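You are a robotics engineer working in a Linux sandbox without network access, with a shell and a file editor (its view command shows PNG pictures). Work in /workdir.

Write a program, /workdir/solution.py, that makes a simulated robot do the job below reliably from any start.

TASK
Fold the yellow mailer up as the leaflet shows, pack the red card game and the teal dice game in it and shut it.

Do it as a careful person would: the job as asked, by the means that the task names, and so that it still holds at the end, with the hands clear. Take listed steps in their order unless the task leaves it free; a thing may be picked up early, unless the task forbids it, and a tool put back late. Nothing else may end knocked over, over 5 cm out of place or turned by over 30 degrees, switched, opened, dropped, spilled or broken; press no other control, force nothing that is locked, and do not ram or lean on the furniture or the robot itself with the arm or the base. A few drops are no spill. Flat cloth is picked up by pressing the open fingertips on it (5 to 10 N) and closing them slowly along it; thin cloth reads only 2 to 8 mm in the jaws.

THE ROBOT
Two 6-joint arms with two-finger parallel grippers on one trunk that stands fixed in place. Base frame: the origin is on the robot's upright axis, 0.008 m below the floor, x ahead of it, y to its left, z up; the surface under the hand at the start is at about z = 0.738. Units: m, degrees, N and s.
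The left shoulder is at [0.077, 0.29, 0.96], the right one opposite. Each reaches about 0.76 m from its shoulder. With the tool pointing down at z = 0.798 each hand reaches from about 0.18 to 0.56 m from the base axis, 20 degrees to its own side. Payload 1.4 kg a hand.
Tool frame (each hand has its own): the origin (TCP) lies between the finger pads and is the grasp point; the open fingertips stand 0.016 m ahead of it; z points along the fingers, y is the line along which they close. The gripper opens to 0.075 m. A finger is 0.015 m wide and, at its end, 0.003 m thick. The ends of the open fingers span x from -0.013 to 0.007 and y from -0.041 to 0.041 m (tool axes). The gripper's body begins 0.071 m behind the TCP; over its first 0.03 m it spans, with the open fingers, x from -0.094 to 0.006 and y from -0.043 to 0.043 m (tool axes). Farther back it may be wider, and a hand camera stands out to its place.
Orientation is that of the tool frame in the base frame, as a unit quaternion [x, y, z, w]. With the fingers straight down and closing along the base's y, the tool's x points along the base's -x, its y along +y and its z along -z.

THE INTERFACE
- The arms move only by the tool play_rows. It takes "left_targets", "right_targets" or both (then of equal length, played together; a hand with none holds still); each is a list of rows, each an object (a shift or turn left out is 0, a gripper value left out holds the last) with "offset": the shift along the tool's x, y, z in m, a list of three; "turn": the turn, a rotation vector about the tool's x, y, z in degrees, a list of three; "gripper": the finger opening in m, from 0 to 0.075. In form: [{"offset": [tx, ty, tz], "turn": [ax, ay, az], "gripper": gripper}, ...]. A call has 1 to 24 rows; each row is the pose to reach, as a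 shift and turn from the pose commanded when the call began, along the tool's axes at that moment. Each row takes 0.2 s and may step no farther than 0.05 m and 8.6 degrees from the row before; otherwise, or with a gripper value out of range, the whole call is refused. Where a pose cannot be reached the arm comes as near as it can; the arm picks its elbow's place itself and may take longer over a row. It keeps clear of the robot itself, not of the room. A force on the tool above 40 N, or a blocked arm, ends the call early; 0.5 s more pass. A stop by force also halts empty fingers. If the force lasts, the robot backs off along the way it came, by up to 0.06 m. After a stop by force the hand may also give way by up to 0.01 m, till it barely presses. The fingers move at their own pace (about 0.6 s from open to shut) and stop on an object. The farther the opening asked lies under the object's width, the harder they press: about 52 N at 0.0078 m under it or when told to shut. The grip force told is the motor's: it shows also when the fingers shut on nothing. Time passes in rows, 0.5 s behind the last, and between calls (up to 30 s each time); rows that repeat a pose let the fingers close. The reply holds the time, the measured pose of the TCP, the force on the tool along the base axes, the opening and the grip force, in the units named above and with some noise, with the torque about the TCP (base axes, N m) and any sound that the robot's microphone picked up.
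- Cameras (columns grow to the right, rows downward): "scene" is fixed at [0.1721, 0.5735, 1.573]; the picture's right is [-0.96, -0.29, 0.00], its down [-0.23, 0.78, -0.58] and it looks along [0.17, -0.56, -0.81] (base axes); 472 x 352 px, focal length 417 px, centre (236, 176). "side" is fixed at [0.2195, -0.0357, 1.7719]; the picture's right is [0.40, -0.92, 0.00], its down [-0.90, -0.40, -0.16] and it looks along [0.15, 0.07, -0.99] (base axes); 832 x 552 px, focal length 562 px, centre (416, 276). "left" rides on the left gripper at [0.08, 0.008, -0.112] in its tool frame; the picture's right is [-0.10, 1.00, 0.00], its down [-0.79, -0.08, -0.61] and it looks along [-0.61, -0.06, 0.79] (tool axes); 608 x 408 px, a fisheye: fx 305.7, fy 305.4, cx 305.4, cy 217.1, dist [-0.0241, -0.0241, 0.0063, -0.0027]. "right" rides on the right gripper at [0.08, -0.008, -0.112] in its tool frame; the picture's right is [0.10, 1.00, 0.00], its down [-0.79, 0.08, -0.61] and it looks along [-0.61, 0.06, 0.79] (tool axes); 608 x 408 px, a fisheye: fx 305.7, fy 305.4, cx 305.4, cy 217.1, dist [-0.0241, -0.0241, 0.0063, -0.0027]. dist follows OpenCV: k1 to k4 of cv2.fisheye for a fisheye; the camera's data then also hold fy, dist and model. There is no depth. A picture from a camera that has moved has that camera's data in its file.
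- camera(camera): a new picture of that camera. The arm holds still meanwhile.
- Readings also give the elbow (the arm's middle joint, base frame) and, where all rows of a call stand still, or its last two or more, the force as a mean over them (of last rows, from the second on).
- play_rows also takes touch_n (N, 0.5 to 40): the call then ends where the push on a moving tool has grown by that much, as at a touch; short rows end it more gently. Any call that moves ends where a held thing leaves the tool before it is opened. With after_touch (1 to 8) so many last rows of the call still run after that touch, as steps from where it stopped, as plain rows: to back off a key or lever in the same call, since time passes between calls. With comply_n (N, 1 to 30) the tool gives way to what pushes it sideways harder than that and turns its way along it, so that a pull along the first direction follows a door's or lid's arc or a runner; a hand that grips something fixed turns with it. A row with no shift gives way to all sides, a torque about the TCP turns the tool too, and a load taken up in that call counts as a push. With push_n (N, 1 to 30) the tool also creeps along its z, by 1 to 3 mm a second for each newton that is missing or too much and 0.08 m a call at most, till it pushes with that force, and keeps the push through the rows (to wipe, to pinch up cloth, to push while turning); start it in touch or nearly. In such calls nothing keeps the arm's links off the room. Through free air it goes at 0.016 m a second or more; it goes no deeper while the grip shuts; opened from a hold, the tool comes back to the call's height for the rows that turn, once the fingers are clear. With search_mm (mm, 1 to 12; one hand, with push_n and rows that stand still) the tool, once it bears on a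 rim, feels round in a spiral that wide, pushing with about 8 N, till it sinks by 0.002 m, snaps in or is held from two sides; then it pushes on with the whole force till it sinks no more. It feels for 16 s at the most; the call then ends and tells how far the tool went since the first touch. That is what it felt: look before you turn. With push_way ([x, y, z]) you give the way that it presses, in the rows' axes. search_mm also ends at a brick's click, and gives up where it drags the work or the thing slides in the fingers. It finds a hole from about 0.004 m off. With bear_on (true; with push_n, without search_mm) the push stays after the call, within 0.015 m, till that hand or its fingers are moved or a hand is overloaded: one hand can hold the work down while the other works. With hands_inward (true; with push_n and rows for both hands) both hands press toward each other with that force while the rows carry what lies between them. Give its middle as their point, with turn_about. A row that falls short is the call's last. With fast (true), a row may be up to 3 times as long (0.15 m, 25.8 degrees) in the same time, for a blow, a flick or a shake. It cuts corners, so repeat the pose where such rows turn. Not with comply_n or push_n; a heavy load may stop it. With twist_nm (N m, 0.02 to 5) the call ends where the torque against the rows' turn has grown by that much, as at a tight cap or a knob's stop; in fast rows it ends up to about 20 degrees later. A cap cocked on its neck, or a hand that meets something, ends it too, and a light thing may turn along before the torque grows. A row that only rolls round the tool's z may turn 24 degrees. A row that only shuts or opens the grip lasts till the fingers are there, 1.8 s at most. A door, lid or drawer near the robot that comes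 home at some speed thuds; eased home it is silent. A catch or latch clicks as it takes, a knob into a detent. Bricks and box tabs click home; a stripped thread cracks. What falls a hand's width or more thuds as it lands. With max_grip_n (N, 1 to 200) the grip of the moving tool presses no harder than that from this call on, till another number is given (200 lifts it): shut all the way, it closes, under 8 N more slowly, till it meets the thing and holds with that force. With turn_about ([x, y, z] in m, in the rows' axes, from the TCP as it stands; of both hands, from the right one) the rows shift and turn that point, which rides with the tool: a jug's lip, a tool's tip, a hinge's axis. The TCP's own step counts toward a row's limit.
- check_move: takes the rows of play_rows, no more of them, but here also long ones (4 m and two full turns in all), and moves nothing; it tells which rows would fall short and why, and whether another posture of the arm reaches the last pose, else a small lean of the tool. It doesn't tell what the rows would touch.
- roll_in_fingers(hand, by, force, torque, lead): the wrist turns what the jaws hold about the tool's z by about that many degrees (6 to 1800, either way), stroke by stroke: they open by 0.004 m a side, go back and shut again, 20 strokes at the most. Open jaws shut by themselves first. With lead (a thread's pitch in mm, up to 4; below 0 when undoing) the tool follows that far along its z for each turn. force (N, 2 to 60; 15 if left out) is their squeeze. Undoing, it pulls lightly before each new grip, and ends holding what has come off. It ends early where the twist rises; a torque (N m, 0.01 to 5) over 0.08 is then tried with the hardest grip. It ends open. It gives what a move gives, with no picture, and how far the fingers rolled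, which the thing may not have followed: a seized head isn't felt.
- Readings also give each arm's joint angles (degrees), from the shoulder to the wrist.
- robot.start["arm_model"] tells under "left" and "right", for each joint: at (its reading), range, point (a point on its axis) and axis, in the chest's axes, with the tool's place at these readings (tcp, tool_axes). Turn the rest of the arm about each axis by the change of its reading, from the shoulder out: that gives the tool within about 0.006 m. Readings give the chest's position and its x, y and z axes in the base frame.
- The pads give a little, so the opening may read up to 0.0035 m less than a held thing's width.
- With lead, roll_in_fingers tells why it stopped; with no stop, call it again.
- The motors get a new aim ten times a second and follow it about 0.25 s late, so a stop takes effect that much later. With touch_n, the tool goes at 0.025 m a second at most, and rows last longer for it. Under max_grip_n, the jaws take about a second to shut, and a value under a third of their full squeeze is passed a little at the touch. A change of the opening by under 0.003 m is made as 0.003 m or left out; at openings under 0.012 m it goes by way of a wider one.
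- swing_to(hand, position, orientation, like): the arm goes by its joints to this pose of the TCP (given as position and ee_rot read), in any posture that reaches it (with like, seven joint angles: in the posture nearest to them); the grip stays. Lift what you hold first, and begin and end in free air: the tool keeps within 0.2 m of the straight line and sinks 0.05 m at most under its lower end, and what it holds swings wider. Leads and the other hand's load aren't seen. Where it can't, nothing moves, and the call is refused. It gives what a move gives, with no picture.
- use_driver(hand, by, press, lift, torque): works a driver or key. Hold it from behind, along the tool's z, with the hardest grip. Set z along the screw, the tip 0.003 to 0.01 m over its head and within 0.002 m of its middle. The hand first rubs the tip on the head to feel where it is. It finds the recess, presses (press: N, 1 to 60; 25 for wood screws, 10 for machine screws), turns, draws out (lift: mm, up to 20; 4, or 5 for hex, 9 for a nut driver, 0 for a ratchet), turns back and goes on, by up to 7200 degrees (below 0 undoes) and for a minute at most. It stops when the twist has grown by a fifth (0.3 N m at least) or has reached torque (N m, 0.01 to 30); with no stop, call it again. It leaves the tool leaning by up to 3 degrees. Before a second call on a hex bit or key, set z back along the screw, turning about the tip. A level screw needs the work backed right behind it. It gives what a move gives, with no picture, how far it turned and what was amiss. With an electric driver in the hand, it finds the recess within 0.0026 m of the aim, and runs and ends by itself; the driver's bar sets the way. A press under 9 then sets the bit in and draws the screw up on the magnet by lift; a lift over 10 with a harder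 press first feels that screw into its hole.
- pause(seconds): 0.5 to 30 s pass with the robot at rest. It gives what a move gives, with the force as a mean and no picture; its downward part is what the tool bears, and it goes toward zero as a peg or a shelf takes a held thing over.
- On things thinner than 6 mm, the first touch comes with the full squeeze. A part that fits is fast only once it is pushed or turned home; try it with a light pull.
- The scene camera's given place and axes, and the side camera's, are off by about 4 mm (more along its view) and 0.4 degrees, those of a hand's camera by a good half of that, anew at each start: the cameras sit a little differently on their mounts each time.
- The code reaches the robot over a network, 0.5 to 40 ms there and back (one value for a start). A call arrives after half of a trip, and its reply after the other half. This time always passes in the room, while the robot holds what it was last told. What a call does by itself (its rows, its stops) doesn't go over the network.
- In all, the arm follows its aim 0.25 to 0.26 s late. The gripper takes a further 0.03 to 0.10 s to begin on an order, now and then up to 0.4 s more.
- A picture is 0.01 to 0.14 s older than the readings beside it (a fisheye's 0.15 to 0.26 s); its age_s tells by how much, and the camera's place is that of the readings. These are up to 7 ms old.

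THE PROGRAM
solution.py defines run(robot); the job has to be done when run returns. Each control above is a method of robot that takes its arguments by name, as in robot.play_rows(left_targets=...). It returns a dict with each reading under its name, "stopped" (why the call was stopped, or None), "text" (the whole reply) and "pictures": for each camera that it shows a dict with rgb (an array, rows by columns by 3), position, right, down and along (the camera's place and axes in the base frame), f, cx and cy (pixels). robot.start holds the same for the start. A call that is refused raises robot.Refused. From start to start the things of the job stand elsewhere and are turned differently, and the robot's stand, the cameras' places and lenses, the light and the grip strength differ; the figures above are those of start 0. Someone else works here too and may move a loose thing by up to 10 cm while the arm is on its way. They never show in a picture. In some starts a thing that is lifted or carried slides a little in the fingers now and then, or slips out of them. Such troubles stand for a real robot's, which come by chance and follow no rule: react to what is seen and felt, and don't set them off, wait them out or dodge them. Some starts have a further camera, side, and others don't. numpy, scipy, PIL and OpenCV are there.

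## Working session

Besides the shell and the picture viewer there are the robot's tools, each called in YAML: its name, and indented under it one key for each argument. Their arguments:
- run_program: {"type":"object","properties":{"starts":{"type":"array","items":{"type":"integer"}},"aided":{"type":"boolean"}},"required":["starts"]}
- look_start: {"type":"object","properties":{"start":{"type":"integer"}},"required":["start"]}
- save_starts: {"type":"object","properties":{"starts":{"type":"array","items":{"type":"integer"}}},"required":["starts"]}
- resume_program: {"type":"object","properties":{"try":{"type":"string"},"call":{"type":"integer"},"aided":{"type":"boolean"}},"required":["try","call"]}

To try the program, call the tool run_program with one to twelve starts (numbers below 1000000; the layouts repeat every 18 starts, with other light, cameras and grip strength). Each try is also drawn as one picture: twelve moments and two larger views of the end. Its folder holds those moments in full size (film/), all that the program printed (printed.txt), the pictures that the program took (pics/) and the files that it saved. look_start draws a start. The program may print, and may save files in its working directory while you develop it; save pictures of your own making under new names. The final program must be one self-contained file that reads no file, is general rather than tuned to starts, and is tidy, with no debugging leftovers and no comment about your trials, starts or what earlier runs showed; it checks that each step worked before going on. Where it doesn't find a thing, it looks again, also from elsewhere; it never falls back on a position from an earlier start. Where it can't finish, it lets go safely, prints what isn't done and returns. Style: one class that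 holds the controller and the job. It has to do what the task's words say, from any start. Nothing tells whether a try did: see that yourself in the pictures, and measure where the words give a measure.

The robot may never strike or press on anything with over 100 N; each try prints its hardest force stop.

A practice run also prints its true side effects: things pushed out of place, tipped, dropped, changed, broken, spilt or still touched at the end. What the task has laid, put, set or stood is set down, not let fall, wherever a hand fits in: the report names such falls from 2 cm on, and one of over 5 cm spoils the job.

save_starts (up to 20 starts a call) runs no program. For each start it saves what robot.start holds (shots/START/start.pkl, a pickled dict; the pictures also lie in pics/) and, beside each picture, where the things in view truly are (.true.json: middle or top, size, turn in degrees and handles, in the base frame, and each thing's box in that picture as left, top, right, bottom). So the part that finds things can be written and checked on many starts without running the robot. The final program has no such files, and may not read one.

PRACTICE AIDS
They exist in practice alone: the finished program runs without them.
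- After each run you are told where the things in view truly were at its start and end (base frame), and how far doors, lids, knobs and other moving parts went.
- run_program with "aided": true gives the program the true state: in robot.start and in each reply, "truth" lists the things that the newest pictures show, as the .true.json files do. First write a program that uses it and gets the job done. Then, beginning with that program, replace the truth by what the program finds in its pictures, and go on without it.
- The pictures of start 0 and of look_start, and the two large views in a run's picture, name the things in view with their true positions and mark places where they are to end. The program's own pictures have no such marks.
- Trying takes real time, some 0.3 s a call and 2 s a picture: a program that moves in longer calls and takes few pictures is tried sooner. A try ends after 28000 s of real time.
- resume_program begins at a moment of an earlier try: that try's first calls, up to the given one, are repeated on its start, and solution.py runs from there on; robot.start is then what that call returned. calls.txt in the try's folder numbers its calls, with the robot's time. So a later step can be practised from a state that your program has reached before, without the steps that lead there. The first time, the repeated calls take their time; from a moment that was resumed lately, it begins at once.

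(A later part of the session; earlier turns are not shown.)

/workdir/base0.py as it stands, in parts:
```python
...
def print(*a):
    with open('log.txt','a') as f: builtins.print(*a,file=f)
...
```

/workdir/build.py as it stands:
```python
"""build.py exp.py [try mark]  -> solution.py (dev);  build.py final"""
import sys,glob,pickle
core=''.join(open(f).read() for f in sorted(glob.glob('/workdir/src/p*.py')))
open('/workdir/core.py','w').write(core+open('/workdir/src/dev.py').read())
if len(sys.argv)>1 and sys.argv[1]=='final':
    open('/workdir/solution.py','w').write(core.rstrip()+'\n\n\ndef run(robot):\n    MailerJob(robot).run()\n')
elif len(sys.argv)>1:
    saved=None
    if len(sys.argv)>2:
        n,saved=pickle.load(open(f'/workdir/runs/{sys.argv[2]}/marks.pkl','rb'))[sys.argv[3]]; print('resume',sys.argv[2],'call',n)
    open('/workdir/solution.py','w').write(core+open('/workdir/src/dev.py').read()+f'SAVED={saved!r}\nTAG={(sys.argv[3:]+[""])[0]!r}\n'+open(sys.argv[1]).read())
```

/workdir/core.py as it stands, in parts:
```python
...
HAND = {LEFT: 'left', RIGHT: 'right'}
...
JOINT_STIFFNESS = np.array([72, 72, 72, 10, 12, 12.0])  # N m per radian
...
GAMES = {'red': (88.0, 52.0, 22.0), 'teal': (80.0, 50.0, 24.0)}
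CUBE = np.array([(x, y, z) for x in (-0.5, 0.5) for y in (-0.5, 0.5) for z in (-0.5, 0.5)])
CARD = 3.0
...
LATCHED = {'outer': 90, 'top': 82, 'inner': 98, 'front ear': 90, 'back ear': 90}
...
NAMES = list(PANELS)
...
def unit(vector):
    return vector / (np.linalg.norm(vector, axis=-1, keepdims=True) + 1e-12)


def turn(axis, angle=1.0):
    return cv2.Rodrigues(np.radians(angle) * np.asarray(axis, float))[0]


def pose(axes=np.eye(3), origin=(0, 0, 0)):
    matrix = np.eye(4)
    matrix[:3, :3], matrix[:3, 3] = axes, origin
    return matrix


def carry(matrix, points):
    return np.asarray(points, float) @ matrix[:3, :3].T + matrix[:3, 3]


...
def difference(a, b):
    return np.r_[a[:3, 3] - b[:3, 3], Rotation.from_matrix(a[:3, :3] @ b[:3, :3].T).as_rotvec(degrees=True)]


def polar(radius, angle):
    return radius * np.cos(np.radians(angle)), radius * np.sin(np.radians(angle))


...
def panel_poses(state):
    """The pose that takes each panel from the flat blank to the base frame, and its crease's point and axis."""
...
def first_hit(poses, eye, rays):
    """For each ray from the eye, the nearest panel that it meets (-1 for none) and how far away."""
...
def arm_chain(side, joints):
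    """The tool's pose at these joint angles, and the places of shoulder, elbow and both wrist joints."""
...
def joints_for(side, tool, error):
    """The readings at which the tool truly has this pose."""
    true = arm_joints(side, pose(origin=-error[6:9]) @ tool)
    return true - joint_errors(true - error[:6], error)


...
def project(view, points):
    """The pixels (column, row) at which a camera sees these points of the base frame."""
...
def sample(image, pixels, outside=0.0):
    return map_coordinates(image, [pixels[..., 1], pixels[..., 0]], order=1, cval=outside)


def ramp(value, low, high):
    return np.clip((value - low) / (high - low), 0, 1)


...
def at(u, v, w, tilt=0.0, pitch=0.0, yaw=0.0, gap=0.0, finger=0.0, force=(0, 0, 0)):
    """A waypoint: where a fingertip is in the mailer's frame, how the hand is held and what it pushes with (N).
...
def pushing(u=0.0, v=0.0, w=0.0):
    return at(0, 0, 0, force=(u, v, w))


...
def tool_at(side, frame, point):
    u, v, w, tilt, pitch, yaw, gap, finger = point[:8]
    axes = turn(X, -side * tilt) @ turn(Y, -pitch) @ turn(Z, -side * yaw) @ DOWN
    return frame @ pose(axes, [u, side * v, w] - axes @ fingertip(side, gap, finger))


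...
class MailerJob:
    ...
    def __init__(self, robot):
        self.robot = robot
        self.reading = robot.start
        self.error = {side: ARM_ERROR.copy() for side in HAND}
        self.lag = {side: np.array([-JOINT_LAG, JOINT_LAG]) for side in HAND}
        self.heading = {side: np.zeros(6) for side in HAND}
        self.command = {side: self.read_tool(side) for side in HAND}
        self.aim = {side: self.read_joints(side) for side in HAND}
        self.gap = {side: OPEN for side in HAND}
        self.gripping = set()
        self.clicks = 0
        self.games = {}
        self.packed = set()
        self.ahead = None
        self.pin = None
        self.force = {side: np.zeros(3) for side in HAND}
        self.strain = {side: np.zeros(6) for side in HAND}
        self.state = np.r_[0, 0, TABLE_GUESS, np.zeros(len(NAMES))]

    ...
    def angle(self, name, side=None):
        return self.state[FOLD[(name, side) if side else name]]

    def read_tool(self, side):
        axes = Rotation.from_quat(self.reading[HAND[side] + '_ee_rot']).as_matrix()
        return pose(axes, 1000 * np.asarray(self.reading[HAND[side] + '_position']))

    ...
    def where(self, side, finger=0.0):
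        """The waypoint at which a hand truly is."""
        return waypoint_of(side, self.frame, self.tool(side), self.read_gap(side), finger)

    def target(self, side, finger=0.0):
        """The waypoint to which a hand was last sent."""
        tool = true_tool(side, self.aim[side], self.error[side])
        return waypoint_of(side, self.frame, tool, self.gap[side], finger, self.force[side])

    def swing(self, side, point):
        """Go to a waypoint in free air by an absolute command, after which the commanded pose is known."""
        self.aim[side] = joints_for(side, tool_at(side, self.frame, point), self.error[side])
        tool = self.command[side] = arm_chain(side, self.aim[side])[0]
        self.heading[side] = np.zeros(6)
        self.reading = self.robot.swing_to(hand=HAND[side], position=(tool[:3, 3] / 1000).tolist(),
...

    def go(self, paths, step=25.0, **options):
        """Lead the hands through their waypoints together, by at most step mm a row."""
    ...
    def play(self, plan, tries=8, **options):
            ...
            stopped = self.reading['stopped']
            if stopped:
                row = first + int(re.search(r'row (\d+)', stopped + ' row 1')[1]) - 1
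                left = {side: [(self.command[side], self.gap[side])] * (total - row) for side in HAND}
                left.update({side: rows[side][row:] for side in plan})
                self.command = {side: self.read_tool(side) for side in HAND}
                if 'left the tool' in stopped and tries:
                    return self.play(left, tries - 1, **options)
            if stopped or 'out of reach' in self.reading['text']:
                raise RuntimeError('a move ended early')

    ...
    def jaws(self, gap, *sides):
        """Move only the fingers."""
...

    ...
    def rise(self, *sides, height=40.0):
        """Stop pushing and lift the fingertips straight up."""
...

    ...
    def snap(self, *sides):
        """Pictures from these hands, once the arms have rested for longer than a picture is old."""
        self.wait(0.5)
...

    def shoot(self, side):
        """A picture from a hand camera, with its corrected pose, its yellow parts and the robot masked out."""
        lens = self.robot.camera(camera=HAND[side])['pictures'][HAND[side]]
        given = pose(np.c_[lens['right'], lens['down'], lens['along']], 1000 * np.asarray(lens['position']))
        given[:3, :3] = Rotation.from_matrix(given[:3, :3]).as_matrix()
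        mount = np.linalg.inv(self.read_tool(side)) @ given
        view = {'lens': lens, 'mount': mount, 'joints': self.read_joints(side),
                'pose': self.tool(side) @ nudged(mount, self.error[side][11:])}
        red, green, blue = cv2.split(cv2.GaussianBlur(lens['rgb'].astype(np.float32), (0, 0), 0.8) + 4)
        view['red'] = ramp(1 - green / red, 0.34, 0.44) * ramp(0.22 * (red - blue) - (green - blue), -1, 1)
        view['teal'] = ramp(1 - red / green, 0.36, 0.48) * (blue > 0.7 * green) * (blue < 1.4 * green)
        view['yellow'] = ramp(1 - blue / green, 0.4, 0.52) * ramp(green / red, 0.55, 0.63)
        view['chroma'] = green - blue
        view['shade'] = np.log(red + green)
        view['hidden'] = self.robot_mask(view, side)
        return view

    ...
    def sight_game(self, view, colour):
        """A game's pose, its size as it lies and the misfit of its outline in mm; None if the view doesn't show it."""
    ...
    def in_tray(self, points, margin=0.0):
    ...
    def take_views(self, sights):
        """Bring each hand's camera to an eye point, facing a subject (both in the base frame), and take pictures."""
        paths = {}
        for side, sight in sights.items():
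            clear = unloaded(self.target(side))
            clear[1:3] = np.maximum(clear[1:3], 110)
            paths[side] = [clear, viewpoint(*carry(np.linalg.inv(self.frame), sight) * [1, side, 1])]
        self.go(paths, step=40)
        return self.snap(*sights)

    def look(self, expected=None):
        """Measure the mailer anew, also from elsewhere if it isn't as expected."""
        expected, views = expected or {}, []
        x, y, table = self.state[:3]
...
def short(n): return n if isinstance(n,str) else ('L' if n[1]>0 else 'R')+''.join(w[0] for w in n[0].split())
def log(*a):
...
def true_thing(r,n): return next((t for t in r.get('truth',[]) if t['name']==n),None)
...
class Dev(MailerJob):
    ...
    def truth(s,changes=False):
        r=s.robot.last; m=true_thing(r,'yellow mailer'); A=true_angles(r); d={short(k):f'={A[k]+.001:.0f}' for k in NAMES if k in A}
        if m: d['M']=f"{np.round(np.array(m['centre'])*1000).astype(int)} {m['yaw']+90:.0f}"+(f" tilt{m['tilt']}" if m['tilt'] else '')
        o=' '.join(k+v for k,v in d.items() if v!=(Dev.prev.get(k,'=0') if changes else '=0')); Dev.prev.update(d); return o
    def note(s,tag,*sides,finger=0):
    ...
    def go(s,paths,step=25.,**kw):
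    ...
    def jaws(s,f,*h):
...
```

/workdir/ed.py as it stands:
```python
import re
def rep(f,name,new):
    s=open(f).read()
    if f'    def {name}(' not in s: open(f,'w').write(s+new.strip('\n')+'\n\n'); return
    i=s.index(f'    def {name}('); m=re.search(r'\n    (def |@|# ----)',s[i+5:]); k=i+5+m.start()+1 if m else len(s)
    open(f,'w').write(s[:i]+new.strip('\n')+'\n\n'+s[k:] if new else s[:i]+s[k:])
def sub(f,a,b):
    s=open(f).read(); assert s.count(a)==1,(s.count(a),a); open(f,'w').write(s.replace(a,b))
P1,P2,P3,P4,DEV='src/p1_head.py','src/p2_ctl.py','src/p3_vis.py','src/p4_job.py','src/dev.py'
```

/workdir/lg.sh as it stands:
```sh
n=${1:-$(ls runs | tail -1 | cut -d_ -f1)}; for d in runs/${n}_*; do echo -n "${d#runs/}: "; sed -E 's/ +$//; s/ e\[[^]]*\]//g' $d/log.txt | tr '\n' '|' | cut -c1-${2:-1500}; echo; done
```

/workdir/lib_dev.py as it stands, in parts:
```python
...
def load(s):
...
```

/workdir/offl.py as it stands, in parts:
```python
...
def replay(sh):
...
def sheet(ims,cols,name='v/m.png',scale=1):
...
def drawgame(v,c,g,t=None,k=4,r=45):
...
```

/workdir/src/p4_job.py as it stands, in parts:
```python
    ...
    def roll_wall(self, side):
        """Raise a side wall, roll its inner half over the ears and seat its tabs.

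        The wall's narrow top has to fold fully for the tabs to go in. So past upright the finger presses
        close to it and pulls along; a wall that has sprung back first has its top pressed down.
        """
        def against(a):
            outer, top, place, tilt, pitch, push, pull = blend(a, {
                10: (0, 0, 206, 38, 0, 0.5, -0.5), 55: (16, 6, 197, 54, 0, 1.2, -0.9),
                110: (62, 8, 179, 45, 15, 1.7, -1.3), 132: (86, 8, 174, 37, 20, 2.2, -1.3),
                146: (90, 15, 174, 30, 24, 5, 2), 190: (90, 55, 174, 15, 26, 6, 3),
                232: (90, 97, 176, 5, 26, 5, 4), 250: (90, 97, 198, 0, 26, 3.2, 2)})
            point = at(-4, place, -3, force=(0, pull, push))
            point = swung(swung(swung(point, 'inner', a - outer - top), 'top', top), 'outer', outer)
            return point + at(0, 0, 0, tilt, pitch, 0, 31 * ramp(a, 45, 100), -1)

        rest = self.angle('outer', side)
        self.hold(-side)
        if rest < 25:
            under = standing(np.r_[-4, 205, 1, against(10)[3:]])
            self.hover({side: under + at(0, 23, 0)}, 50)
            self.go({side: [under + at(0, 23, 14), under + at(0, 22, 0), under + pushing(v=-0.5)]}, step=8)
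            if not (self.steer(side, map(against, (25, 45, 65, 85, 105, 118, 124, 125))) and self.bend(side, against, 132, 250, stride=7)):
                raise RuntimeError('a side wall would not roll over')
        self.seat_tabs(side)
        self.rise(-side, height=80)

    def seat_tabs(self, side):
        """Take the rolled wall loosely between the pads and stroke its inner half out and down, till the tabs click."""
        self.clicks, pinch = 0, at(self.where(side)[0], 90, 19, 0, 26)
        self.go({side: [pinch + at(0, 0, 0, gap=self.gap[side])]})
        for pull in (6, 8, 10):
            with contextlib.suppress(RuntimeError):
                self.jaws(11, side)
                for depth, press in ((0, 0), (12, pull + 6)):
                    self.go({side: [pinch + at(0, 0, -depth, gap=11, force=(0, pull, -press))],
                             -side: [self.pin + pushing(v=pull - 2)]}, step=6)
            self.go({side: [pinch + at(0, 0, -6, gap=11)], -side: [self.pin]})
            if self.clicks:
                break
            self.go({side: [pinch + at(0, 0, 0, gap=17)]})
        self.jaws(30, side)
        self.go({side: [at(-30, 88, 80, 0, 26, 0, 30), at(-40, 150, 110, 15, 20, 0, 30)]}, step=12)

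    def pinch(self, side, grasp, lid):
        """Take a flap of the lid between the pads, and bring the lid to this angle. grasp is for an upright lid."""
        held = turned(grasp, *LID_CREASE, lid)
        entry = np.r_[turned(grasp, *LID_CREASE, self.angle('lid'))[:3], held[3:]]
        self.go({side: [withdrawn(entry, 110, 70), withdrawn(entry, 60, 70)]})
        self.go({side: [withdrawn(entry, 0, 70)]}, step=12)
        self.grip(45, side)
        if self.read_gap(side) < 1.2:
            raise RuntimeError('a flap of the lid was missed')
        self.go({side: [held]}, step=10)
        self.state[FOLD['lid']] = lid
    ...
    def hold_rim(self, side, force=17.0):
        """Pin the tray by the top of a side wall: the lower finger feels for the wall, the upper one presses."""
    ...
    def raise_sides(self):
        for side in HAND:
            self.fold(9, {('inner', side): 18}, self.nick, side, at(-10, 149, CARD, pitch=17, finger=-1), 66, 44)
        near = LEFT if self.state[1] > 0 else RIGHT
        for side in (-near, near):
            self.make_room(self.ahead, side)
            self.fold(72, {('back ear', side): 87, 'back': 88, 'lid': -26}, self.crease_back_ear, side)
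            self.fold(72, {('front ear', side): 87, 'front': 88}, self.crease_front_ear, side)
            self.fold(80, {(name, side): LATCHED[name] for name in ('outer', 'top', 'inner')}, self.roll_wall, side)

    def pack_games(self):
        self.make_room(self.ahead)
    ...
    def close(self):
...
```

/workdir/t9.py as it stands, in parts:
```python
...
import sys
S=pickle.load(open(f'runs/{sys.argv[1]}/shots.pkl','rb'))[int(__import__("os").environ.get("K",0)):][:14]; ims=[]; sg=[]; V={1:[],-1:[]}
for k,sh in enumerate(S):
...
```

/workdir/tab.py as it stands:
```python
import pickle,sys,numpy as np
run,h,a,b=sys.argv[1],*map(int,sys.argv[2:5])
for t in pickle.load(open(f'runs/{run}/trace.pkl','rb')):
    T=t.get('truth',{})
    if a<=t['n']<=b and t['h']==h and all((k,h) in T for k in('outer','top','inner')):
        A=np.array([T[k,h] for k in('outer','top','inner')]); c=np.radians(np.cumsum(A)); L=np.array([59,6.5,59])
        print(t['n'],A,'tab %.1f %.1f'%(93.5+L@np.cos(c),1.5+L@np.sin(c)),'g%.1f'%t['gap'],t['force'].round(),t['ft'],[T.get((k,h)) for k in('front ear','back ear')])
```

```bash
cd /workdir && python - <<'E'
from ed import *
rep(P4,'seat_tabs','''
    def seat_tabs(self, side):
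        """Pinch the rolled wall flat, then ease the pinch and stroke out and down, so that the tabs drop into their slots."""
        self.clicks, pinch = 0, at(self.where(side)[0], 90, 19, 0, 24)
        self.go({side: [pinch + at(0, 0, 0, gap=self.gap[side])]})
        for gap in (9.8, 10.6, 9.5):
            with contextlib.suppress(RuntimeError):
                self.jaws(gap - 3.2, side)
                self.jaws(gap, side)
                self.go({side: [pinch + at(0, 0, -depth, gap=gap, force=(0, 7.5, -depth)) for depth in (0, 13)],
                         -side: [self.pin + pushing(v=5)]}, step=6)
            self.go({side: [pinch + at(0, 0, -9, gap=gap)], -side: [self.pin]})
            if self.clicks:
                break
            self.go({side: [pinch + at(0, 0, 0, gap=16)]})
        self.jaws(30, side)
        self.go({side: [at(-30, 88, 80, 0, 26, 0, 30), at(-40, 150, 110, 15, 20, 0, 30)]}, step=12)

    def press_tabs(self, side):
        """Press on the top of a wall that stands, until its tabs have clicked home."""
        if self.clicks < 2:
            self.hold_rim(side, 12)
            for _ in range(3):
                if self.clicks < 2:
                    self.go({side: [self.target(side, -1) + pushing(w=-5)]}, step=6)
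            self.rise(side, height=25)
''')
sub(P4,"""self.roll_wall, side)
""","""self.roll_wall, side)
            self.press_tabs(side)
""")
sub(P2,"""            if stopped or 'out of reach' in self.reading['text']:
""","""            short = [float(metres) for metres in re.findall(r'short by ([\\d.]+) m', self.reading['text'])]
            self.astray |= 'out of reach' in self.reading['text']
            if stopped or max(short, default=0) > 0.008:
""")
sub(P2,"        self.clicks = 0\n","        self.astray = False\n        self.clicks = 0\n")
sub(P3,"""        self.go(paths, step=40)
        return self.snap(*sights)""","""        self.go(paths, step=40)
        if self.astray:
            for side in HAND:
                self.swing(side, self.target(side))
            self.astray = False
        return self.snap(*sights)""")
E
cat > e15.py <<'E'
def experiment(j):
    Dev.LIMIT=1; Dev.VSTEP=('red',)
    j.raise_sides(); log('clicks',j.clicks); j.pack_games(); j.close()
E
grep -h "out of reach" runs/*/log.txt | cut -c1-260 | tail -6; python build.py e15.py 062_start0 Ro90
```

```text
  KEY 50 right hand out of reach, approached as far as the arm can row 1 (row 1: the arm would meet the robot's body; short by 0.012 m and 3.0 degrees)
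  KEY 51 right hand out of reach, approached as far as the arm can row 1 (row 1: the arm would meet the robot's body; short by 0.005 m and 2.0 degrees)
  KEY 53 right hand out of reach, approached as far as the arm can row 4 (row 4: the arm would meet the robot's body; short by 0.014 m and 3.0 degrees)
  KEY 66 right hand out of reach, approached as far as the arm can row 1 (row 1: the arm can't take that pose from this posture; short by 0.0 m and 3.0 degrees)
  KEY 181 right hand out of reach, approached as far as the arm can row 2 (row 2: the arm would meet the robot's body; short by 0.004 m and 1.0 degrees)
  KEY 324 right hand out of reach, approached as far as the arm can row 8 (row 8: the arm would meet the robot's body; short by 0.007 m and 1.0 degrees)
resume 062_start0 call 288
```

resume_program:
  try: "062_start0"
  call: 288
  aided: true

```text
start 0: the program ran to its end; ended at 651 s after 151 calls; force stops 0; side effects: none; picture: runs/067_start0/film.png
truly, at the start (base frame, m): yellow mailer middle [0.271, -0.002, 0.74], turned -89.0 degrees; red card game middle [0.365, 0.346, 0.749], turned 164.0 degrees; yellow mailer inside top [0.275, -0.002, 0.741], turned -89.0 degrees; teal dice game middle [0.354, -0.275, 0.75], turned -86.0 degrees; yellow mailer right outer wall middle [0.273, -0.125, 0.74], turned to 0.0 degrees (shut 90.0, open 0.0); yellow mailer left outer wall middle [0.268, 0.121, 0.74], turned to 0.0 degrees (shut 90.0, open 0.0); yellow mailer left wall top middle [0.268, 0.153, 0.74], turned to 0.0 degrees (shut 90.0, open 0.0); yellow mailer left back ear middle [0.361, 0.118, 0.74], turned to 0.0 degrees (shut 90.0, open 0.0); yellow mailer left inner wall middle [0.267, 0.186, 0.74], turned to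 0.0 degrees (shut 90.0, open 0.0); yellow mailer right wall top middle [0.274, -0.158, 0.74], turned to 0.0 degrees (shut 90.0, open 0.0); yellow mailer right front ear middle [0.181, -0.123, 0.74], turned to -0.0 degrees (shut 90.0, open 0.0); yellow mailer right inner wall middle [0.274, -0.191, 0.74], turned to 0.0 degrees (shut 90.0, open 0.0); yellow mailer right back ear middle [0.365, -0.119, 0.74], turned to 0.0 degrees (shut 90.0, open 0.0); yellow mailer front wall middle [0.177, -0.004, 0.74], turned to 0.0 degrees (shut 90.0, open 0.0); yellow mailer left front ear middle [0.176, 0.114, 0.74], turned to -0.0 degrees (shut 90.0, open 0.0); yellow mailer back wall middle [0.364, -0.001, 0.74], turned to -0.0 degrees (shut 90.0, open 0.0)
truly, at the end (base frame, m): yellow mailer middle [0.376, 0.016, 0.74], turned -90.0 degrees; red card game middle [0.365, 0.346, 0.749], turned 164.0 degrees; yellow mailer inside top [0.38, 0.016, 0.741], turned -90.0 degrees; teal dice game middle [0.354, -0.275, 0.75], turned -86.0 degrees; yellow mailer left lid wing middle [0.468, 0.119, 0.858], turned to 9.3 degrees (shut 90.0, open 0.0); yellow mailer right wall top middle [0.375, -0.074, 0.8], turned to 79.3 degrees (shut 90.0, open 0.0); yellow mailer left inner wall middle [0.377, 0.178, 0.774], turned to 80.2 degrees (shut 90.0, open 0.0); yellow mailer right lid wing middle [0.47, -0.088, 0.856], turned to 0.0 degrees (shut 90.0, open 0.0); yellow mailer tuck flap middle [0.51, 0.015, 0.933], turned to 0.1 degrees (shut 90.0, open 0.0); yellow mailer left back ear middle [0.413, 0.107, 0.769], turned to 88.3 degrees (shut 90.0, open 0.0); yellow mailer left front ear middle [0.34, 0.115, 0.768], turned to 72.9 degrees (shut 90.0, open 0.0); yellow mailer lid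 middle [0.47, 0.016, 0.855], turned to -25.1 degrees (shut 90.0, open 0.0); yellow mailer right front ear middle [0.34, -0.074, 0.768], turned to 89.6 degrees (shut 90.0, open 0.0); yellow mailer right outer wall middle [0.375, -0.077, 0.77], turned to 89.6 degrees (shut 90.0, open 0.0); yellow mailer right inner wall middle [0.375, -0.07, 0.771], turned to 99.9 degrees (shut 90.0, open 0.0); yellow mailer left wall top middle [0.377, 0.172, 0.745], turned to 0.8 degrees (shut 90.0, open 0.0)
truly, parts that move: yellow mailer right outer wall turns from 90 (shut) to 0 (open) degrees: 0 at the start, 0 to 91.7 on the way, 89.6 at the end; yellow mailer left outer wall turns from 90 (shut) to 0 (open) degrees: 0 at the start, 0 to 23.4 on the way, 4.3 at the end; yellow mailer left wall top turns from 90 (shut) to 0 (open) degrees: 0 at the start, -1.4 to 14.3 on the way, 0.8 at the end; yellow mailer left back ear turns from 90 (shut) to 0 (open) degrees: 0 at the start, -26.3 to 172 on the way, 88.3 at the end; yellow mailer left inner wall turns from 90 (shut) to 0 (open) degrees: 0 at the start, 0 to 148.2 on the way, 80.2 at the end; yellow mailer right wall top turns from 90 (shut) to 0 (open) degrees: 0 at the start, -1.1 to 89 on the way, 79.3 at the end; yellow mailer right front ear turns from 90 (shut) to 0 (open) degrees: -0 at the start, -0 to 107.8 on the way, 89.6 at the end; yellow mailer right inner wall turns from 90 (shut) to 0 (open) degrees: 0 at the start, 0 to 110.8 on the way, 99.9 at the end
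```

```bash
cd /workdir && R=$(ls runs | tail -1); ./lg.sh "" 3000; python tab.py $R -1 311 330
```

```text
067_start0:   STOP 314 row 4 (right hand): the held thing left the tool; the comma [-2.4, 0.3, 4.6] [-2.3, -0.8, 0.7]|  KEY 320 heard click, click|clicks 2|328 Ro=90 Lfe=-19/-10!|367 Lbe=89 Lfe=-19/-10!|390 Lfe=73|  STOP 415 row 4 (left hand): the held thing left the tool; the comman [-0.7, -0.5, 1.5] [0.8, 0.6, 1.5]|  STOP 421 row 4 (left hand): the held thing left the tool; the comman [0.2, 0.7, 1.0] [0.5, 0.5, 1.8]|clicks 0|439 Lo=4 Lt=9/1! Li=73/80! ag0.86x4|EXC SystemError('halt Lo90') ['experiment:1480', 'raise_sides:1356', 'fold:1323', 'insist:1447', 'insist:1311', 'act:1441']|END t 651.4 calls 439 lid=-25 Lt=1 Li=80 Lfe=73 Lbe=88 Lw=9 Ro=90 Rt=79 Ri=100 Rfe=90 M[376 16 740] 0|

311 [88.9 87.9 66.9] tab 62.0 8.0 g30.2 [0. 0. 0.] [-6.2, -3.9, 2.9] [89.4, 89.4]
312 [ 90.   69.2 110.8] tab 87.4 3.8 g9.0 [0. 0. 0.] [-4.2, -2.0, 5.8] [89.6, 89.6]
313 [ 89.8  69.6 107.9] tab 84.8 3.9 g10.8 [0. 0. 0.] [0.1, -0.3, 0.4] [89.6, 89.6]
315 [ 89.7  79.1 101.3] tab 87.5 2.8 g10.4 [  0.   8. -13.] [0.5, 9.3, 16.3] [89.5, 89.5]
315 [ 89.7  79.1 101.3] tab 87.5 2.8 g10.4 [  0.   8. -13.] [0.5, 9.3, 16.3] [89.5, 89.5]
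316 [ 89.7  78.6 101.4] tab 87.1 2.8 g9.7 [0. 0. 0.] [3.1, 1.6, -4.2] [89.5, 89.5]
317 [ 89.6  78.  101.1] tab 86.2 2.9 g15.8 [0. 0. 0.] [2.3, -0.2, -3.0] [89.5, 89.5]
318 [ 89.9  78.1 102.3] tab 87.6 2.9 g9.4 [0. 0. 0.] [0.3, -0.1, -0.1] [89.6, 89.6]
319 [ 89.7  77.7 102.1] tab 87.0 2.9 g10.4 [0. 0. 0.] [0.4, 1.6, -2.4] [89.5, 89.5]
320 [ 89.7  80.2 100.1] tab 87.4 2.6 g11.2 [  0.   8. -13.] [0.5, 8.7, 18.5] [89.6, 89.6]
321 [89.6 79.5 99.9] tab 86.5 2.7 g10.4 [0. 0. 0.] [0.3, 1.2, -3.2] [89.6, 89.6]
322 [89.6 79.4 99.8] tab 86.3 2.8 g30.2 [0. 0. 0.] [-1.7, -1.6, -2.7] [89.5, 89.5]
323 [89.6 79.4 99.8] tab 86.3 2.8 g30.2 [0. 0. 0.] [3.8, 3.0, -1.3] [89.6, 89.5]
325 [89.6 79.4 99.8] tab 86.3 2.8 g74.9 [0. 0. 0.] [-4.4, -0.6, -2.5] [89.6, 89.6]
329 [89.6 79.4 99.8] tab 86.3 2.8 g0.0 [0. 0. 0.] [-2.3, -3.2, 2.9] [89.6, 89.6]
330 [89.6 79.4 99.8] tab 86.3 2.8 g0.0 [0. 0. 0.] [0.1, -1.0, 3.6] [89.6, 89.6]
```

```bash
cd /workdir && R=067_start0; python tr.py $R 373 384 1 1; python tr.py $R 395 411 -1 1
```

```text
Lfe87 [384.8  14.3 736.2   0.7]
373 l -114 131 9 31 13 88 e -16 14 -6 F 0 0 0 g0 M=377 15 740 1 0
374 l -98 139 11 31 14 88 e -12 11 -4 F 0 0 0 g0
375 l -78 144 15 31 16 89 e -3 10 -1 F 1 0 0 g2 Lfe=-7
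376 l -63 144 15 31 15 89 e -4 9 -2 F 2 0 0 g18 Lfe=9
377 l -49 141 16 35 14 89 e -2 8 -1 F 2 -1 0 g31 Lfe=26
378 l -35 133 20 38 11 90 e 2 7 0 F 2 -2 0 g41 Lfe=44
379 l -26 120 23 43 8 91 e 1 3 1 F 2 -2 0 g51 Lfe=62
380 l -24 108 23 44 6 90 e -2 4 -1 F 1 -3 0 g58 Lfe=75
381 l -28 96 20 45 4 89 e -8 3 -4 F 0 -4 0 g61 Lfe=90
382 l -36 84 18 45 3 89 e -15 3 -6 F -1 -4 0 g58 Lfe=110
383 l -48 72 15 45 1 88 e -20 6 -9 F -2 -3 0 g46 Lfe=142
384 l -38 132 20 39 9 88 e -4 8 0 F 0 0 0 g45 Lfe=73
Lo90 [385.1  14.5 736.2   0.9]
395 l -13 237 48 35 -1 -1 e -9 9 -2 F 0 0 0 g0 M=377 15 740 1 0
396 l -11 215 6 36 -1 -2 e -7 10 3 F 0 -1 0 g0
397 l -12 211 17 40 -1 -1 e -8 10 -5 F 0 -1 0 g0 Li=24 Lfe=73
398 l -10 194 39 48 0 -1 e -6 5 -2 F 1 -2 1 g0 Li=35 Lt=7 Lo=6
399 l -5 181 56 49 2 -1 e -1 9 -3 F 2 -3 0 g12 Li=41 Lt=10 Lo=14
400 l 1 153 78 48 8 0 e 5 4 5 F 2 -4 0 g23 Li=58 Lt=14 Lo=23 front=86
401 l -2 130 81 44 13 0 e 2 4 2 F 1 -4 -1 g31 Li=74 Lt=11 Lo=16 front=88
402 l -4 116 79 40 16 0 e 0 6 -3 F 1 -5 -2 g31 Li=90
403 l -5 105 80 38 17 0 e -1 3 -2 F 1 -5 -2 g31 Li=100 Lo=19
404 l -5 103 80 37 17 -1 e -1 3 -2 F 1 -5 -2 g31 Li=102
405 l -8 88 74 30 22 0 e -4 4 -6 F 0 -4 -3 g31 Li=116
406 l -12 81 69 27 22 0 e -8 1 -8 F 0 -5 -4 g31 Li=123 Lo=15
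407 l -15 82 52 14 24 0 e -11 9 -15 F 0 -2 -6 g31 Li=129 Lo=1 Lt=8
408 l -10 83 39 3 24 0 e -6 11 -8 F 0 2 -4 g31 Li=130 Lt=5
409 l -9 78 32 1 24 0 e -5 8 -4 F 0 2 -2 g31 Li=138
410 l -9 74 24 0 24 0 e -5 4 -1 F 0 2 0 g31 Lfe=78 Li=146
411 l -9 72 21 0 24 0 e 1 -2 2 F 0 0 0 g31 Li=148
```

```bash
cd /workdir && cat > t10.py <<'E'
from core import *
D=[];Q=[]
for t in pickle.load(open('runs/062_start0/trace.pkl','rb')):
    if t['n']>310: break
    h=t['h']; q=t['q']; T=arm_chain(h,q)[0]
    J=np.array([difference(arm_chain(h,q+s)[0],T) for s in np.eye(6)*.01])*100; J[:,:3]*=np.degrees(1)/1000
    tau=JOINT_STIFFNESS*np.radians(t['rows'][-1]-q); W=-np.linalg.solve(J,tau); D.append(np.r_[W[:3],t['ft']]); Q.append(-(np.linalg.inv(J)*np.radians(t['rows'][-1]-q))[:3])
D=np.array(D); print(np.std(D[:,:3]-D[:,3:],0),np.mean(D[:,:3]-D[:,3:],0),np.std(D[:,3:],0))
A=np.vstack(Q); b=D[:,3:].ravel(); k=np.linalg.lstsq(A,b,rcond=None)[0]; print(k,np.std(A@k-b))
E
python t10.py
```

```text
[5.3 2.7 1.5] [-0.8 -0.3 -0.3] [4.5 2.  8.8]
[ 67.5  55.6  38.8   0.3  -1.1 -11.8] 2.823433768163727
```

```bash
cd /workdir && python - <<'E'
from ed import *
rep(P2,'swing','''
    def swing(self, side, point=None):
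        """Go to a waypoint in free air, or stay, by an absolute command, after which the commanded pose is known."""
        tool = self.read_tool(side)
        if point is not None:
            self.aim[side] = joints_for(side, tool_at(side, self.frame, point), self.error[side])
            tool = arm_chain(side, self.aim[side])[0]
        self.reading = self.robot.swing_to(hand=HAND[side], position=(tool[:3, 3] / 1000).tolist(),
                                           orientation=Rotation.from_matrix(tool[:3, :3]).as_quat().tolist(),
                                           like=list(self.reading[HAND[side] + '_joint angles']))
        self.command[side] = tool
''')
sub(P2,"""                self.command = {side: self.read_tool(side) for side in HAND}
                if 'left""","""                for side in HAND:
                    self.command[side] = self.read_tool(side)
                    with contextlib.suppress(self.robot.Refused):
                        self.swing(side)
                if 'left""")
E
python build.py e15.py 062_start0 Ro90
```

```text
resume 062_start0 call 288
```

resume_program:
  try: "062_start0"
  call: 288
  aided: true

```text
start 0: the program ran to its end; ended at 661 s after 158 calls; force stops 0; side effects: none; picture: runs/068_start0/film.png
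truly, at the start (base frame, m): yellow mailer middle [0.271, -0.002, 0.74], turned -89.0 degrees; red card game middle [0.365, 0.346, 0.749], turned 164.0 degrees; yellow mailer inside top [0.275, -0.002, 0.741], turned -89.0 degrees; teal dice game middle [0.354, -0.275, 0.75], turned -86.0 degrees; yellow mailer right outer wall middle [0.273, -0.125, 0.74], turned to 0.0 degrees (shut 90.0, open 0.0); yellow mailer left outer wall middle [0.268, 0.121, 0.74], turned to 0.0 degrees (shut 90.0, open 0.0); yellow mailer left wall top middle [0.268, 0.153, 0.74], turned to 0.0 degrees (shut 90.0, open 0.0); yellow mailer left back ear middle [0.361, 0.118, 0.74], turned to 0.0 degrees (shut 90.0, open 0.0); yellow mailer left inner wall middle [0.267, 0.186, 0.74], turned to 0.0 degrees (shut 90.0, open 0.0); yellow mailer right wall top middle [0.274, -0.158, 0.74], turned to 0.0 degrees (shut 90.0, open 0.0); yellow mailer right front ear middle [0.181, -0.123, 0.74], turned to -0.0 degrees (shut 90.0, open 0.0); yellow mailer right inner wall middle [0.274, -0.191, 0.74], turned to 0.0 degrees (shut 90.0, open 0.0); yellow mailer right back ear middle [0.365, -0.119, 0.74], turned to 0.0 degrees (shut 90.0, open 0.0); yellow mailer front wall middle [0.177, -0.004, 0.74], turned to 0.0 degrees (shut 90.0, open 0.0); yellow mailer left front ear middle [0.176, 0.114, 0.74], turned to -0.0 degrees (shut 90.0, open 0.0); yellow mailer back wall middle [0.364, -0.001, 0.74], turned to -0.0 degrees (shut 90.0, open 0.0)
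truly, at the end (base frame, m): yellow mailer middle [0.378, 0.016, 0.74], turned -89.0 degrees; red card game middle [0.365, 0.346, 0.749], turned 164.0 degrees; yellow mailer inside top [0.382, 0.016, 0.741], turned -89.0 degrees; teal dice game middle [0.354, -0.275, 0.75], turned -86.0 degrees; yellow mailer right lid wing middle [0.473, -0.086, 0.857], turned to 0.0 degrees (shut 90.0, open 0.0); yellow mailer left wall top middle [0.376, 0.106, 0.799], turned to 81.4 degrees (shut 90.0, open 0.0); yellow mailer right wall top middle [0.379, -0.074, 0.8], turned to 79.9 degrees (shut 90.0, open 0.0); yellow mailer left lid wing middle [0.465, 0.121, 0.858], turned to 9.3 degrees (shut 90.0, open 0.0); yellow mailer left front ear middle [0.34, 0.105, 0.769], turned to 89.6 degrees (shut 90.0, open 0.0); yellow mailer left outer wall middle [0.376, 0.109, 0.77], turned to 89.6 degrees (shut 90.0, open 0.0); yellow mailer left inner wall middle [0.376, 0.102, 0.771], turned to 97.8 degrees (shut 90.0, open 0.0); yellow mailer right outer wall middle [0.379, -0.078, 0.77], turned to 89.6 degrees (shut 90.0, open 0.0); yellow mailer right inner wall middle [0.379, -0.071, 0.771], turned to 99.3 degrees (shut 90.0, open 0.0); yellow mailer tuck flap middle [0.508, 0.018, 0.934], turned to 0.1 degrees (shut 90.0, open 0.0); yellow mailer right back ear middle [0.415, -0.074, 0.769], turned to 89.6 degrees (shut 90.0, open 0.0); yellow mailer right front ear middle [0.344, -0.075, 0.769], turned to 89.6 degrees (shut 90.0, open 0.0)
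truly, parts that move: yellow mailer right outer wall turns from 90 (shut) to 0 (open) degrees: 0 at the start, 0 to 91.7 on the way, 89.6 at the end; yellow mailer left outer wall turns from 90 (shut) to 0 (open) degrees: 0 at the start, 0 to 90.5 on the way, 89.6 at the end; yellow mailer left wall top turns from 90 (shut) to 0 (open) degrees: 0 at the start, -1.4 to 98.3 on the way, 81.4 at the end; yellow mailer left back ear turns from 90 (shut) to 0 (open) degrees: 0 at the start, -26.3 to 170.2 on the way, 89.6 at the end; yellow mailer left inner wall turns from 90 (shut) to 0 (open) degrees: 0 at the start, 0 to 107.4 on the way, 97.8 at the end; yellow mailer right wall top turns from 90 (shut) to 0 (open) degrees: 0 at the start, -1.1 to 90.3 on the way, 79.9 at the end; yellow mailer right front ear turns from 90 (shut) to 0 (open) degrees: -0 at the start, -0 to 107.6 on the way, 89.6 at the end; yellow mailer right inner wall turns from 90 (shut) to 0 (open) degrees: 0 at the start, 0 to 110.6 on the way, 99.3 at the end
```

```bash
cd /workdir && R=$(ls runs | tail -1); ./lg.sh "" 4000
```

```text
068_start0:   KEY 321 heard click, click|clicks 2|331 Ro=90 Lfe=-19/-10!|364 Lbe=88 Lfe=-19/-10!|388 Lfe=87|  KEY 414 heard click, click|clicks 2|422 Lo=90|clicks 2| 423 l[-43 321 163] ft[0 -1 -1] g75 r[-50 349 160] ft[-1 1 -2] g75 Lo=90 Lt=81 Li=98 Lfe=90 Lbe=90 Lw=9 Ro=90 Rt=80 Ri=99 Rfe=90 Rbe=90 M[378 16 740] 1| 427 l[54 294 167] ft[-9 -1 -2] g75 r[45 323 166] ft[-6 -1 -1] g75| 431 r[-28 286 150] ft[4 0 2] g75| 432 l[-9 335 91] ft[5 0 -1] g75|  FAIL red 434 a game is no longer where it was ['pack']|446 at[385 14 1]d[0 1 0]|set() [-30 -293 12]m3.0 [-8 335 11]m4.4|EXC SystemError('halt red') ['experiment:1486', 'pack_games:1368', 'insist:1453', 'insist:1317',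 'act:1447']|END t 660.6 calls 446 Lo=90 Lt=81 Li=98 Lfe=90 Lw=9 Ro=90 Rt=80 Ri=99 Rfe=90 Rbe=90 M[378 16 740] 1|
```

```bash
cd /workdir && cat offl.py; ls runs/068_start0/pics | tail -12; python - <<'E'
import pickle
S=pickle.load(open('runs/068_start0/shots.pkl','rb')); print([(i,s['n'],s['side']) for i,s in enumerate(S)])
E
```

```text
"""offline helpers: replay saved shots, fake robot with reach/clearance checks"""
from core import *
import core
class Fake:
    Refused=RuntimeError
    def __init__(s,reading=None,lens=None): s.start=reading; s.lens=lens
    def camera(s,camera): return {'pictures':{camera:s.lens}}
def replay(sh):
    j=MailerJob(Fake(sh['reading'],sh['lens'])); j.state=sh['state'].copy(); j.error=sh['error']
    return j,j.shoot(sh['side'])
def draw(view,state,res=None,scale=1):
    im=np.ascontiguousarray(view['lens']['rgb'][...,::-1]).copy(); im[view['hidden']>.5]=im[view['hidden']>.5]*.7+(40,0,0)
    im=cv2.resize(im,None,fx=scale,fy=scale,interpolation=cv2.INTER_CUBIC)
    r=res['rims'] if res else MailerJob.visible_rims(view,panel_poses(state)[0])
    for i,p in enumerate(r['pixel']):
        ok=res is None or (r['found'][i] and abs(r['miss'][i])<2)
        cv2.circle(im,tuple(((p+.5)*scale).astype(int).tolist()),1,((0,255,0) if r['outline'][i] else (255,0,0)) if ok else (0,0,255),-1)
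    return im
def sheet(ims,cols,name='v/m.png',scale=1):
    ims=list(ims); ims+=[ims[0]*0]*(-len(ims)%cols)
    o=np.vstack([np.hstack(ims[i:i+cols]) for i in range(0,len(ims),cols)]); cv2.imwrite('/workdir/'+name,cv2.resize(o,None,fx=scale,fy=scale,interpolation=cv2.INTER_AREA))
def drawgame(v,c,g,t=None,k=4,r=45):
    im=cv2.resize(np.ascontiguousarray(v['lens']['rgb'][...,::-1]),None,fx=k,fy=k,interpolation=cv2.INTER_CUBIC)
    for m,col in((v[c],(0,255,255)),(v['hidden'],(255,0,0))):
        cv2.drawContours(im,cv2.findContours((cv2.resize(m.astype(np.float32),None,fx=k,fy=k)>.5).astype(np.uint8),1,1)[0],-1,col)
    B=[(g['pose'],g['size'],(0,255,0))] if g else []
    if t: B.append((pose(turn(Z,t['yaw']),1000*np.array(t['centre'])),1000*np.array(t['size']),(255,255,255)))
    for P,s,col in B:
        p=(project(v,carry(P,CUBE*s))+.5)*k; cv2.polylines(im,[cv2.convexHull(p.astype(np.int32))],True,col)
    return cv2.getRectSubPix(im,(2*r*k,2*r*k),p.mean(0).tolist())
476_right.json
476_right.png
479_left.json
479_left.png
480_right.json
480_right.png
484_left.json
484_left.png
496_left.json
496_left.png
497_right.json
497_right.png
[(0, 330, 1), (1, 331, -1), (2, 363, 1), (3, 364, -1), (4, 387, 1), (5, 388, -1), (6, 421, 1), (7, 422, -1), (8, 425, 1), (9, 426, -1), (10, 429, 1), (11, 430, -1), (12, 434, 1), (13, 445, 1), (14, 446, -1)]
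```

```bash
cd /workdir && cat > t11.py <<'E'
from offl import *
import sys
S=pickle.load(open(f'runs/{sys.argv[1]}/shots.pkl','rb')); ims=[]
for a in sys.argv[2:]:
    i,c=int(a[:-1]),{'r':'red','t':'teal'}[a[-1]]; sh=S[i]; j,v=replay(sh); g=j.sight_game(v,c); t=next((t for t in sh['truth'] or [] if t['name'].startswith(c)),None)
    print(a,g and (g['pose'][:3,3],round(g['misfit'],1),g['size'],np.degrees(np.arctan2(g['pose'][1,0],g['pose'][0,0])).round()),t and (t['centre'],t['yaw']))
    ims.append(drawgame(v,c,g,t,2,90) if g or t else cv2.resize(np.ascontiguousarray(v['lens']['rgb'][...,::-1]),(360,360)))
sheet(ims,min(len(ims),4))
E
python t11.py 068_start0 8r 10r 12r 11t
```

```text
8r (array([346.3, 351.1, 780.2]), np.float64(5.7), array([52., 22., 88.]), np.float64(156.0)) ([0.365, 0.346, 0.749], 164.0)
10r (array([372.3, 349.9, 747.2]), np.float64(2.7), array([88., 52., 22.]), np.float64(-16.0)) ([0.365, 0.346, 0.749], 164.0)
12r None ([0.365, 0.346, 0.749], 164.0)
11t (array([ 360.4, -277.2,  748.2]), np.float64(2.8), array([80., 50., 24.]), np.float64(94.0)) ([0.354, -0.275, 0.75], -86.0)
```

View /workdir/v/m.png

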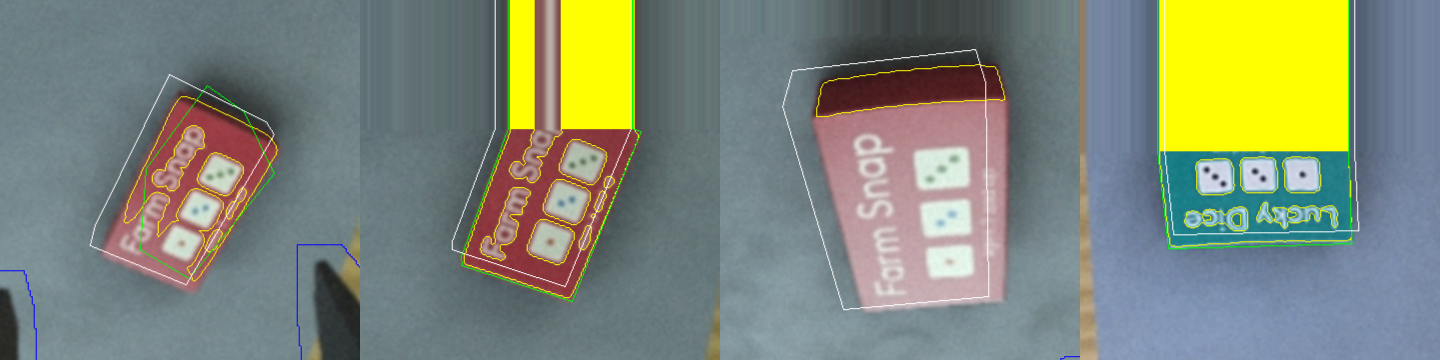

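```bash
cd /workdir && python - <<'E'
from ed import *
sub(P3,"""        view['red'] = ramp(1 - green / red, 0.34, 0.44) * ramp(0.22 * (red - blue) - (green - blue), -1, 1)
        view['teal'] = ramp(1 - red / green, 0.36, 0.48) * (blue > 0.7 * green) * (blue < 1.4 * green)
""","""        view['red'] = (red - green) / np.sqrt(red) * (green - blue < 0.22 * (red - blue)) * (blue < 0.9 * red)
        view['teal'] = (green - red) / np.sqrt(green) * (np.abs(blue - green) < 0.8 * (green - red))
""")
rep(P3,'sight_game','''
    def patches(self, view, colour):
        """Patches of a game's colour and size, as points at its mid height; ever paler ones, since glare bleaches it."""
        grid = np.stack(np.meshgrid(np.arange(100, 800, 1.5), np.arange(-700, 700, 1.5), [self.state[2] + 12]), -1)[:, :, 0]
        strength = sample(view[colour] * (1 - view['hidden']), project(view, grid))
        for least in (4.8, 3.6, 2.6, 1.8):
            mask = cv2.morphologyEx((strength > least).astype(np.uint8), cv2.MORPH_CLOSE, np.ones((5, 5)))
            _, blobs, stats, _ = cv2.connectedComponentsWithStats(cv2.morphologyEx(mask, cv2.MORPH_OPEN, np.ones((3, 3))))
            yield from (grid[blobs == k] for k, area in enumerate(stats[:, cv2.CC_STAT_AREA]) if 400 < area < 6000)

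    def sight_game(self, view, colour):
        """A game's pose, its size as it lies and the misfit of its outline in mm; None if the view doesn't show it."""
        def misfit(x, size):
            corners = carry(pose(turn(Z, x[2]), [x[0], x[1], floor + size[2] / 2]), CUBE * size) - eye
            shadow = eye + corners * (rim[0, 2] - eye[2]) / corners[:, 2:]
            beyond = (shadow @ ways.T).max(0) - (rim * ways).sum(1) - 1.5
            return np.where(covered, np.minimum(beyond, 0), beyond)

        eye, fits = view['pose'][:3, 3], []
        ways = np.c_[np.transpose(polar(1, np.arange(0, 360, 10))), np.zeros(36)]
        for points in self.patches(view, colour):
            rim = points[(points @ ways.T).argmax(0)]
            outside = rim + 6 * ways - eye
            covered = sample(view['hidden'], project(view, eye + outside), 1.0) > 0.1
            covered |= first_hit(panel_poses(self.state)[0], eye, unit(outside))[1] < np.linalg.norm(outside, axis=1)
            floor = self.state[2] + CARD * self.in_tray(points.mean(0))
            for order, doubt in (((0, 1, 2), 0), ((0, 2, 1), 1), ((1, 2, 0), 1.5)):
                size = np.take(GAMES[colour], order)
                for yaw in (0, 60, 120):
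                    fit = least_squares(misfit, [*points.mean(0)[:2], yaw], method='lm', args=(size,), ftol=1e-3)
                    fits.append({'pose': pose(turn(Z, fit.x[2]), [*fit.x[:2], floor + size[2] / 2]), 'size': size,
                                 'misfit': np.sqrt(2 * fit.cost / len(ways)) + doubt + 6 * covered.mean()})
        return min((fit for fit in fits if fit['misfit'] < 6), key=lambda fit: fit['misfit'], default=None)
''')
E
python build.py; cat > t12.py <<'E'
from offl import *
import sys
for r in sys.argv[1:]:
  o=[]
  for i,sh in enumerate(pickle.load(open(f'runs/{r}/shots.pkl','rb'))):
    if not(sh['tag'] in('cal','red','teal') or i%9==0 and sh['tag']): continue
    j,v=replay(sh); m=true_thing(sh,'yellow mailer'); 
    if m: off=sh['state'][:2]-1000*np.array(m['centre'][:2])
    for c in GAMES:
        t=next((t for t in sh['truth'] or [] if t['name'].startswith(c)),None); g=j.sight_game(v,c)
        if g and t: o.append(f"{i}{c[0]} m{g['misfit']:.1f} d{np.linalg.norm(g['pose'][:2,3]-1000*np.array(t['centre'][:2])):.0f} a{(np.degrees(np.arctan2(g['pose'][1,0],g['pose'][0,0]))-t['yaw']+90)%180-90:.0f}"+'UP'*int(g['size'][2]>30))
        elif g: o.append(f"{i}{c[0]} FALSE{g['misfit']:.1f}")
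  print(r,'|'.join(o))
E
python t12.py 068_start0 062_start12 061_start3
```

```text
068_start0 8r m0.8 d9 a-1|9t m0.6 d8 a0|10r m2.6 d9 a-0|11t m2.8 d8 a0|12r m3.2 d8 a1|14r m2.0 d7 a-2
062_start12 14r m3.4 d10 a3|15t m3.2 d6 a-7|16r m1.9 d13 a-0|17t m3.7 d5 a2|18r m0.9 d8 a-0|19t m0.7 d3 a0|20r m0.8 d3 a0|20t m1.8 d10 a-5|21r m1.1 d6 a0|21t m0.6 d2 a0|22r m0.7 d1 a1|23r m4.6 d21 a81|24t m2.3 d7 a-4|25r m5.4 d19 a73|27r m1.2 d5 a0|36t m2.1 d4 a-5|45r m1.1 d6 a0|54t m4.7 d5 a2|63r m5.4 d6 a-3
061_start3 14r m2.1 d3 a-1|15t m0.6 d3 a-0|16t m1.1 d5 a-1|17t m3.9 d1 a-1|18t m1.3 d4 a-1|36t m1.7 d4 a-2
```

```bash
cd /workdir; python - <<'E'
from ed import *
sub(DEV,"""        if m: d['M']=f"{np.round(np.array(m['centre'])*1000).astype(int)} {m['yaw']+90:.0f}"+(f" tilt{m['tilt']}" if m['tilt'] else '')
""","""        for k,m in (('M',m),('red',true_thing(r,'red card game')),('teal',true_thing(r,'teal dice game'))):
            if m: d[k]=f"{np.round(np.array(m['centre'])*1000).astype(int)} {m['yaw']+90*(k=='M'):.0f}"+(f" tilt{m['tilt']}" if m['tilt'] else '')
""")
sub(DEV,"d={short(k):f'={A[k]+.001:.0f}' for k in NAMES if k in A}","d={short(k):f'={A[k]+.001:.0f}' for k in NAMES if k in A and not(k[0] in LATCHED and s.angle('outer',k[1])>80)}")
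E
python build.py e15.py 068_start0 red
```

```text
resume 068_start0 call 422
```

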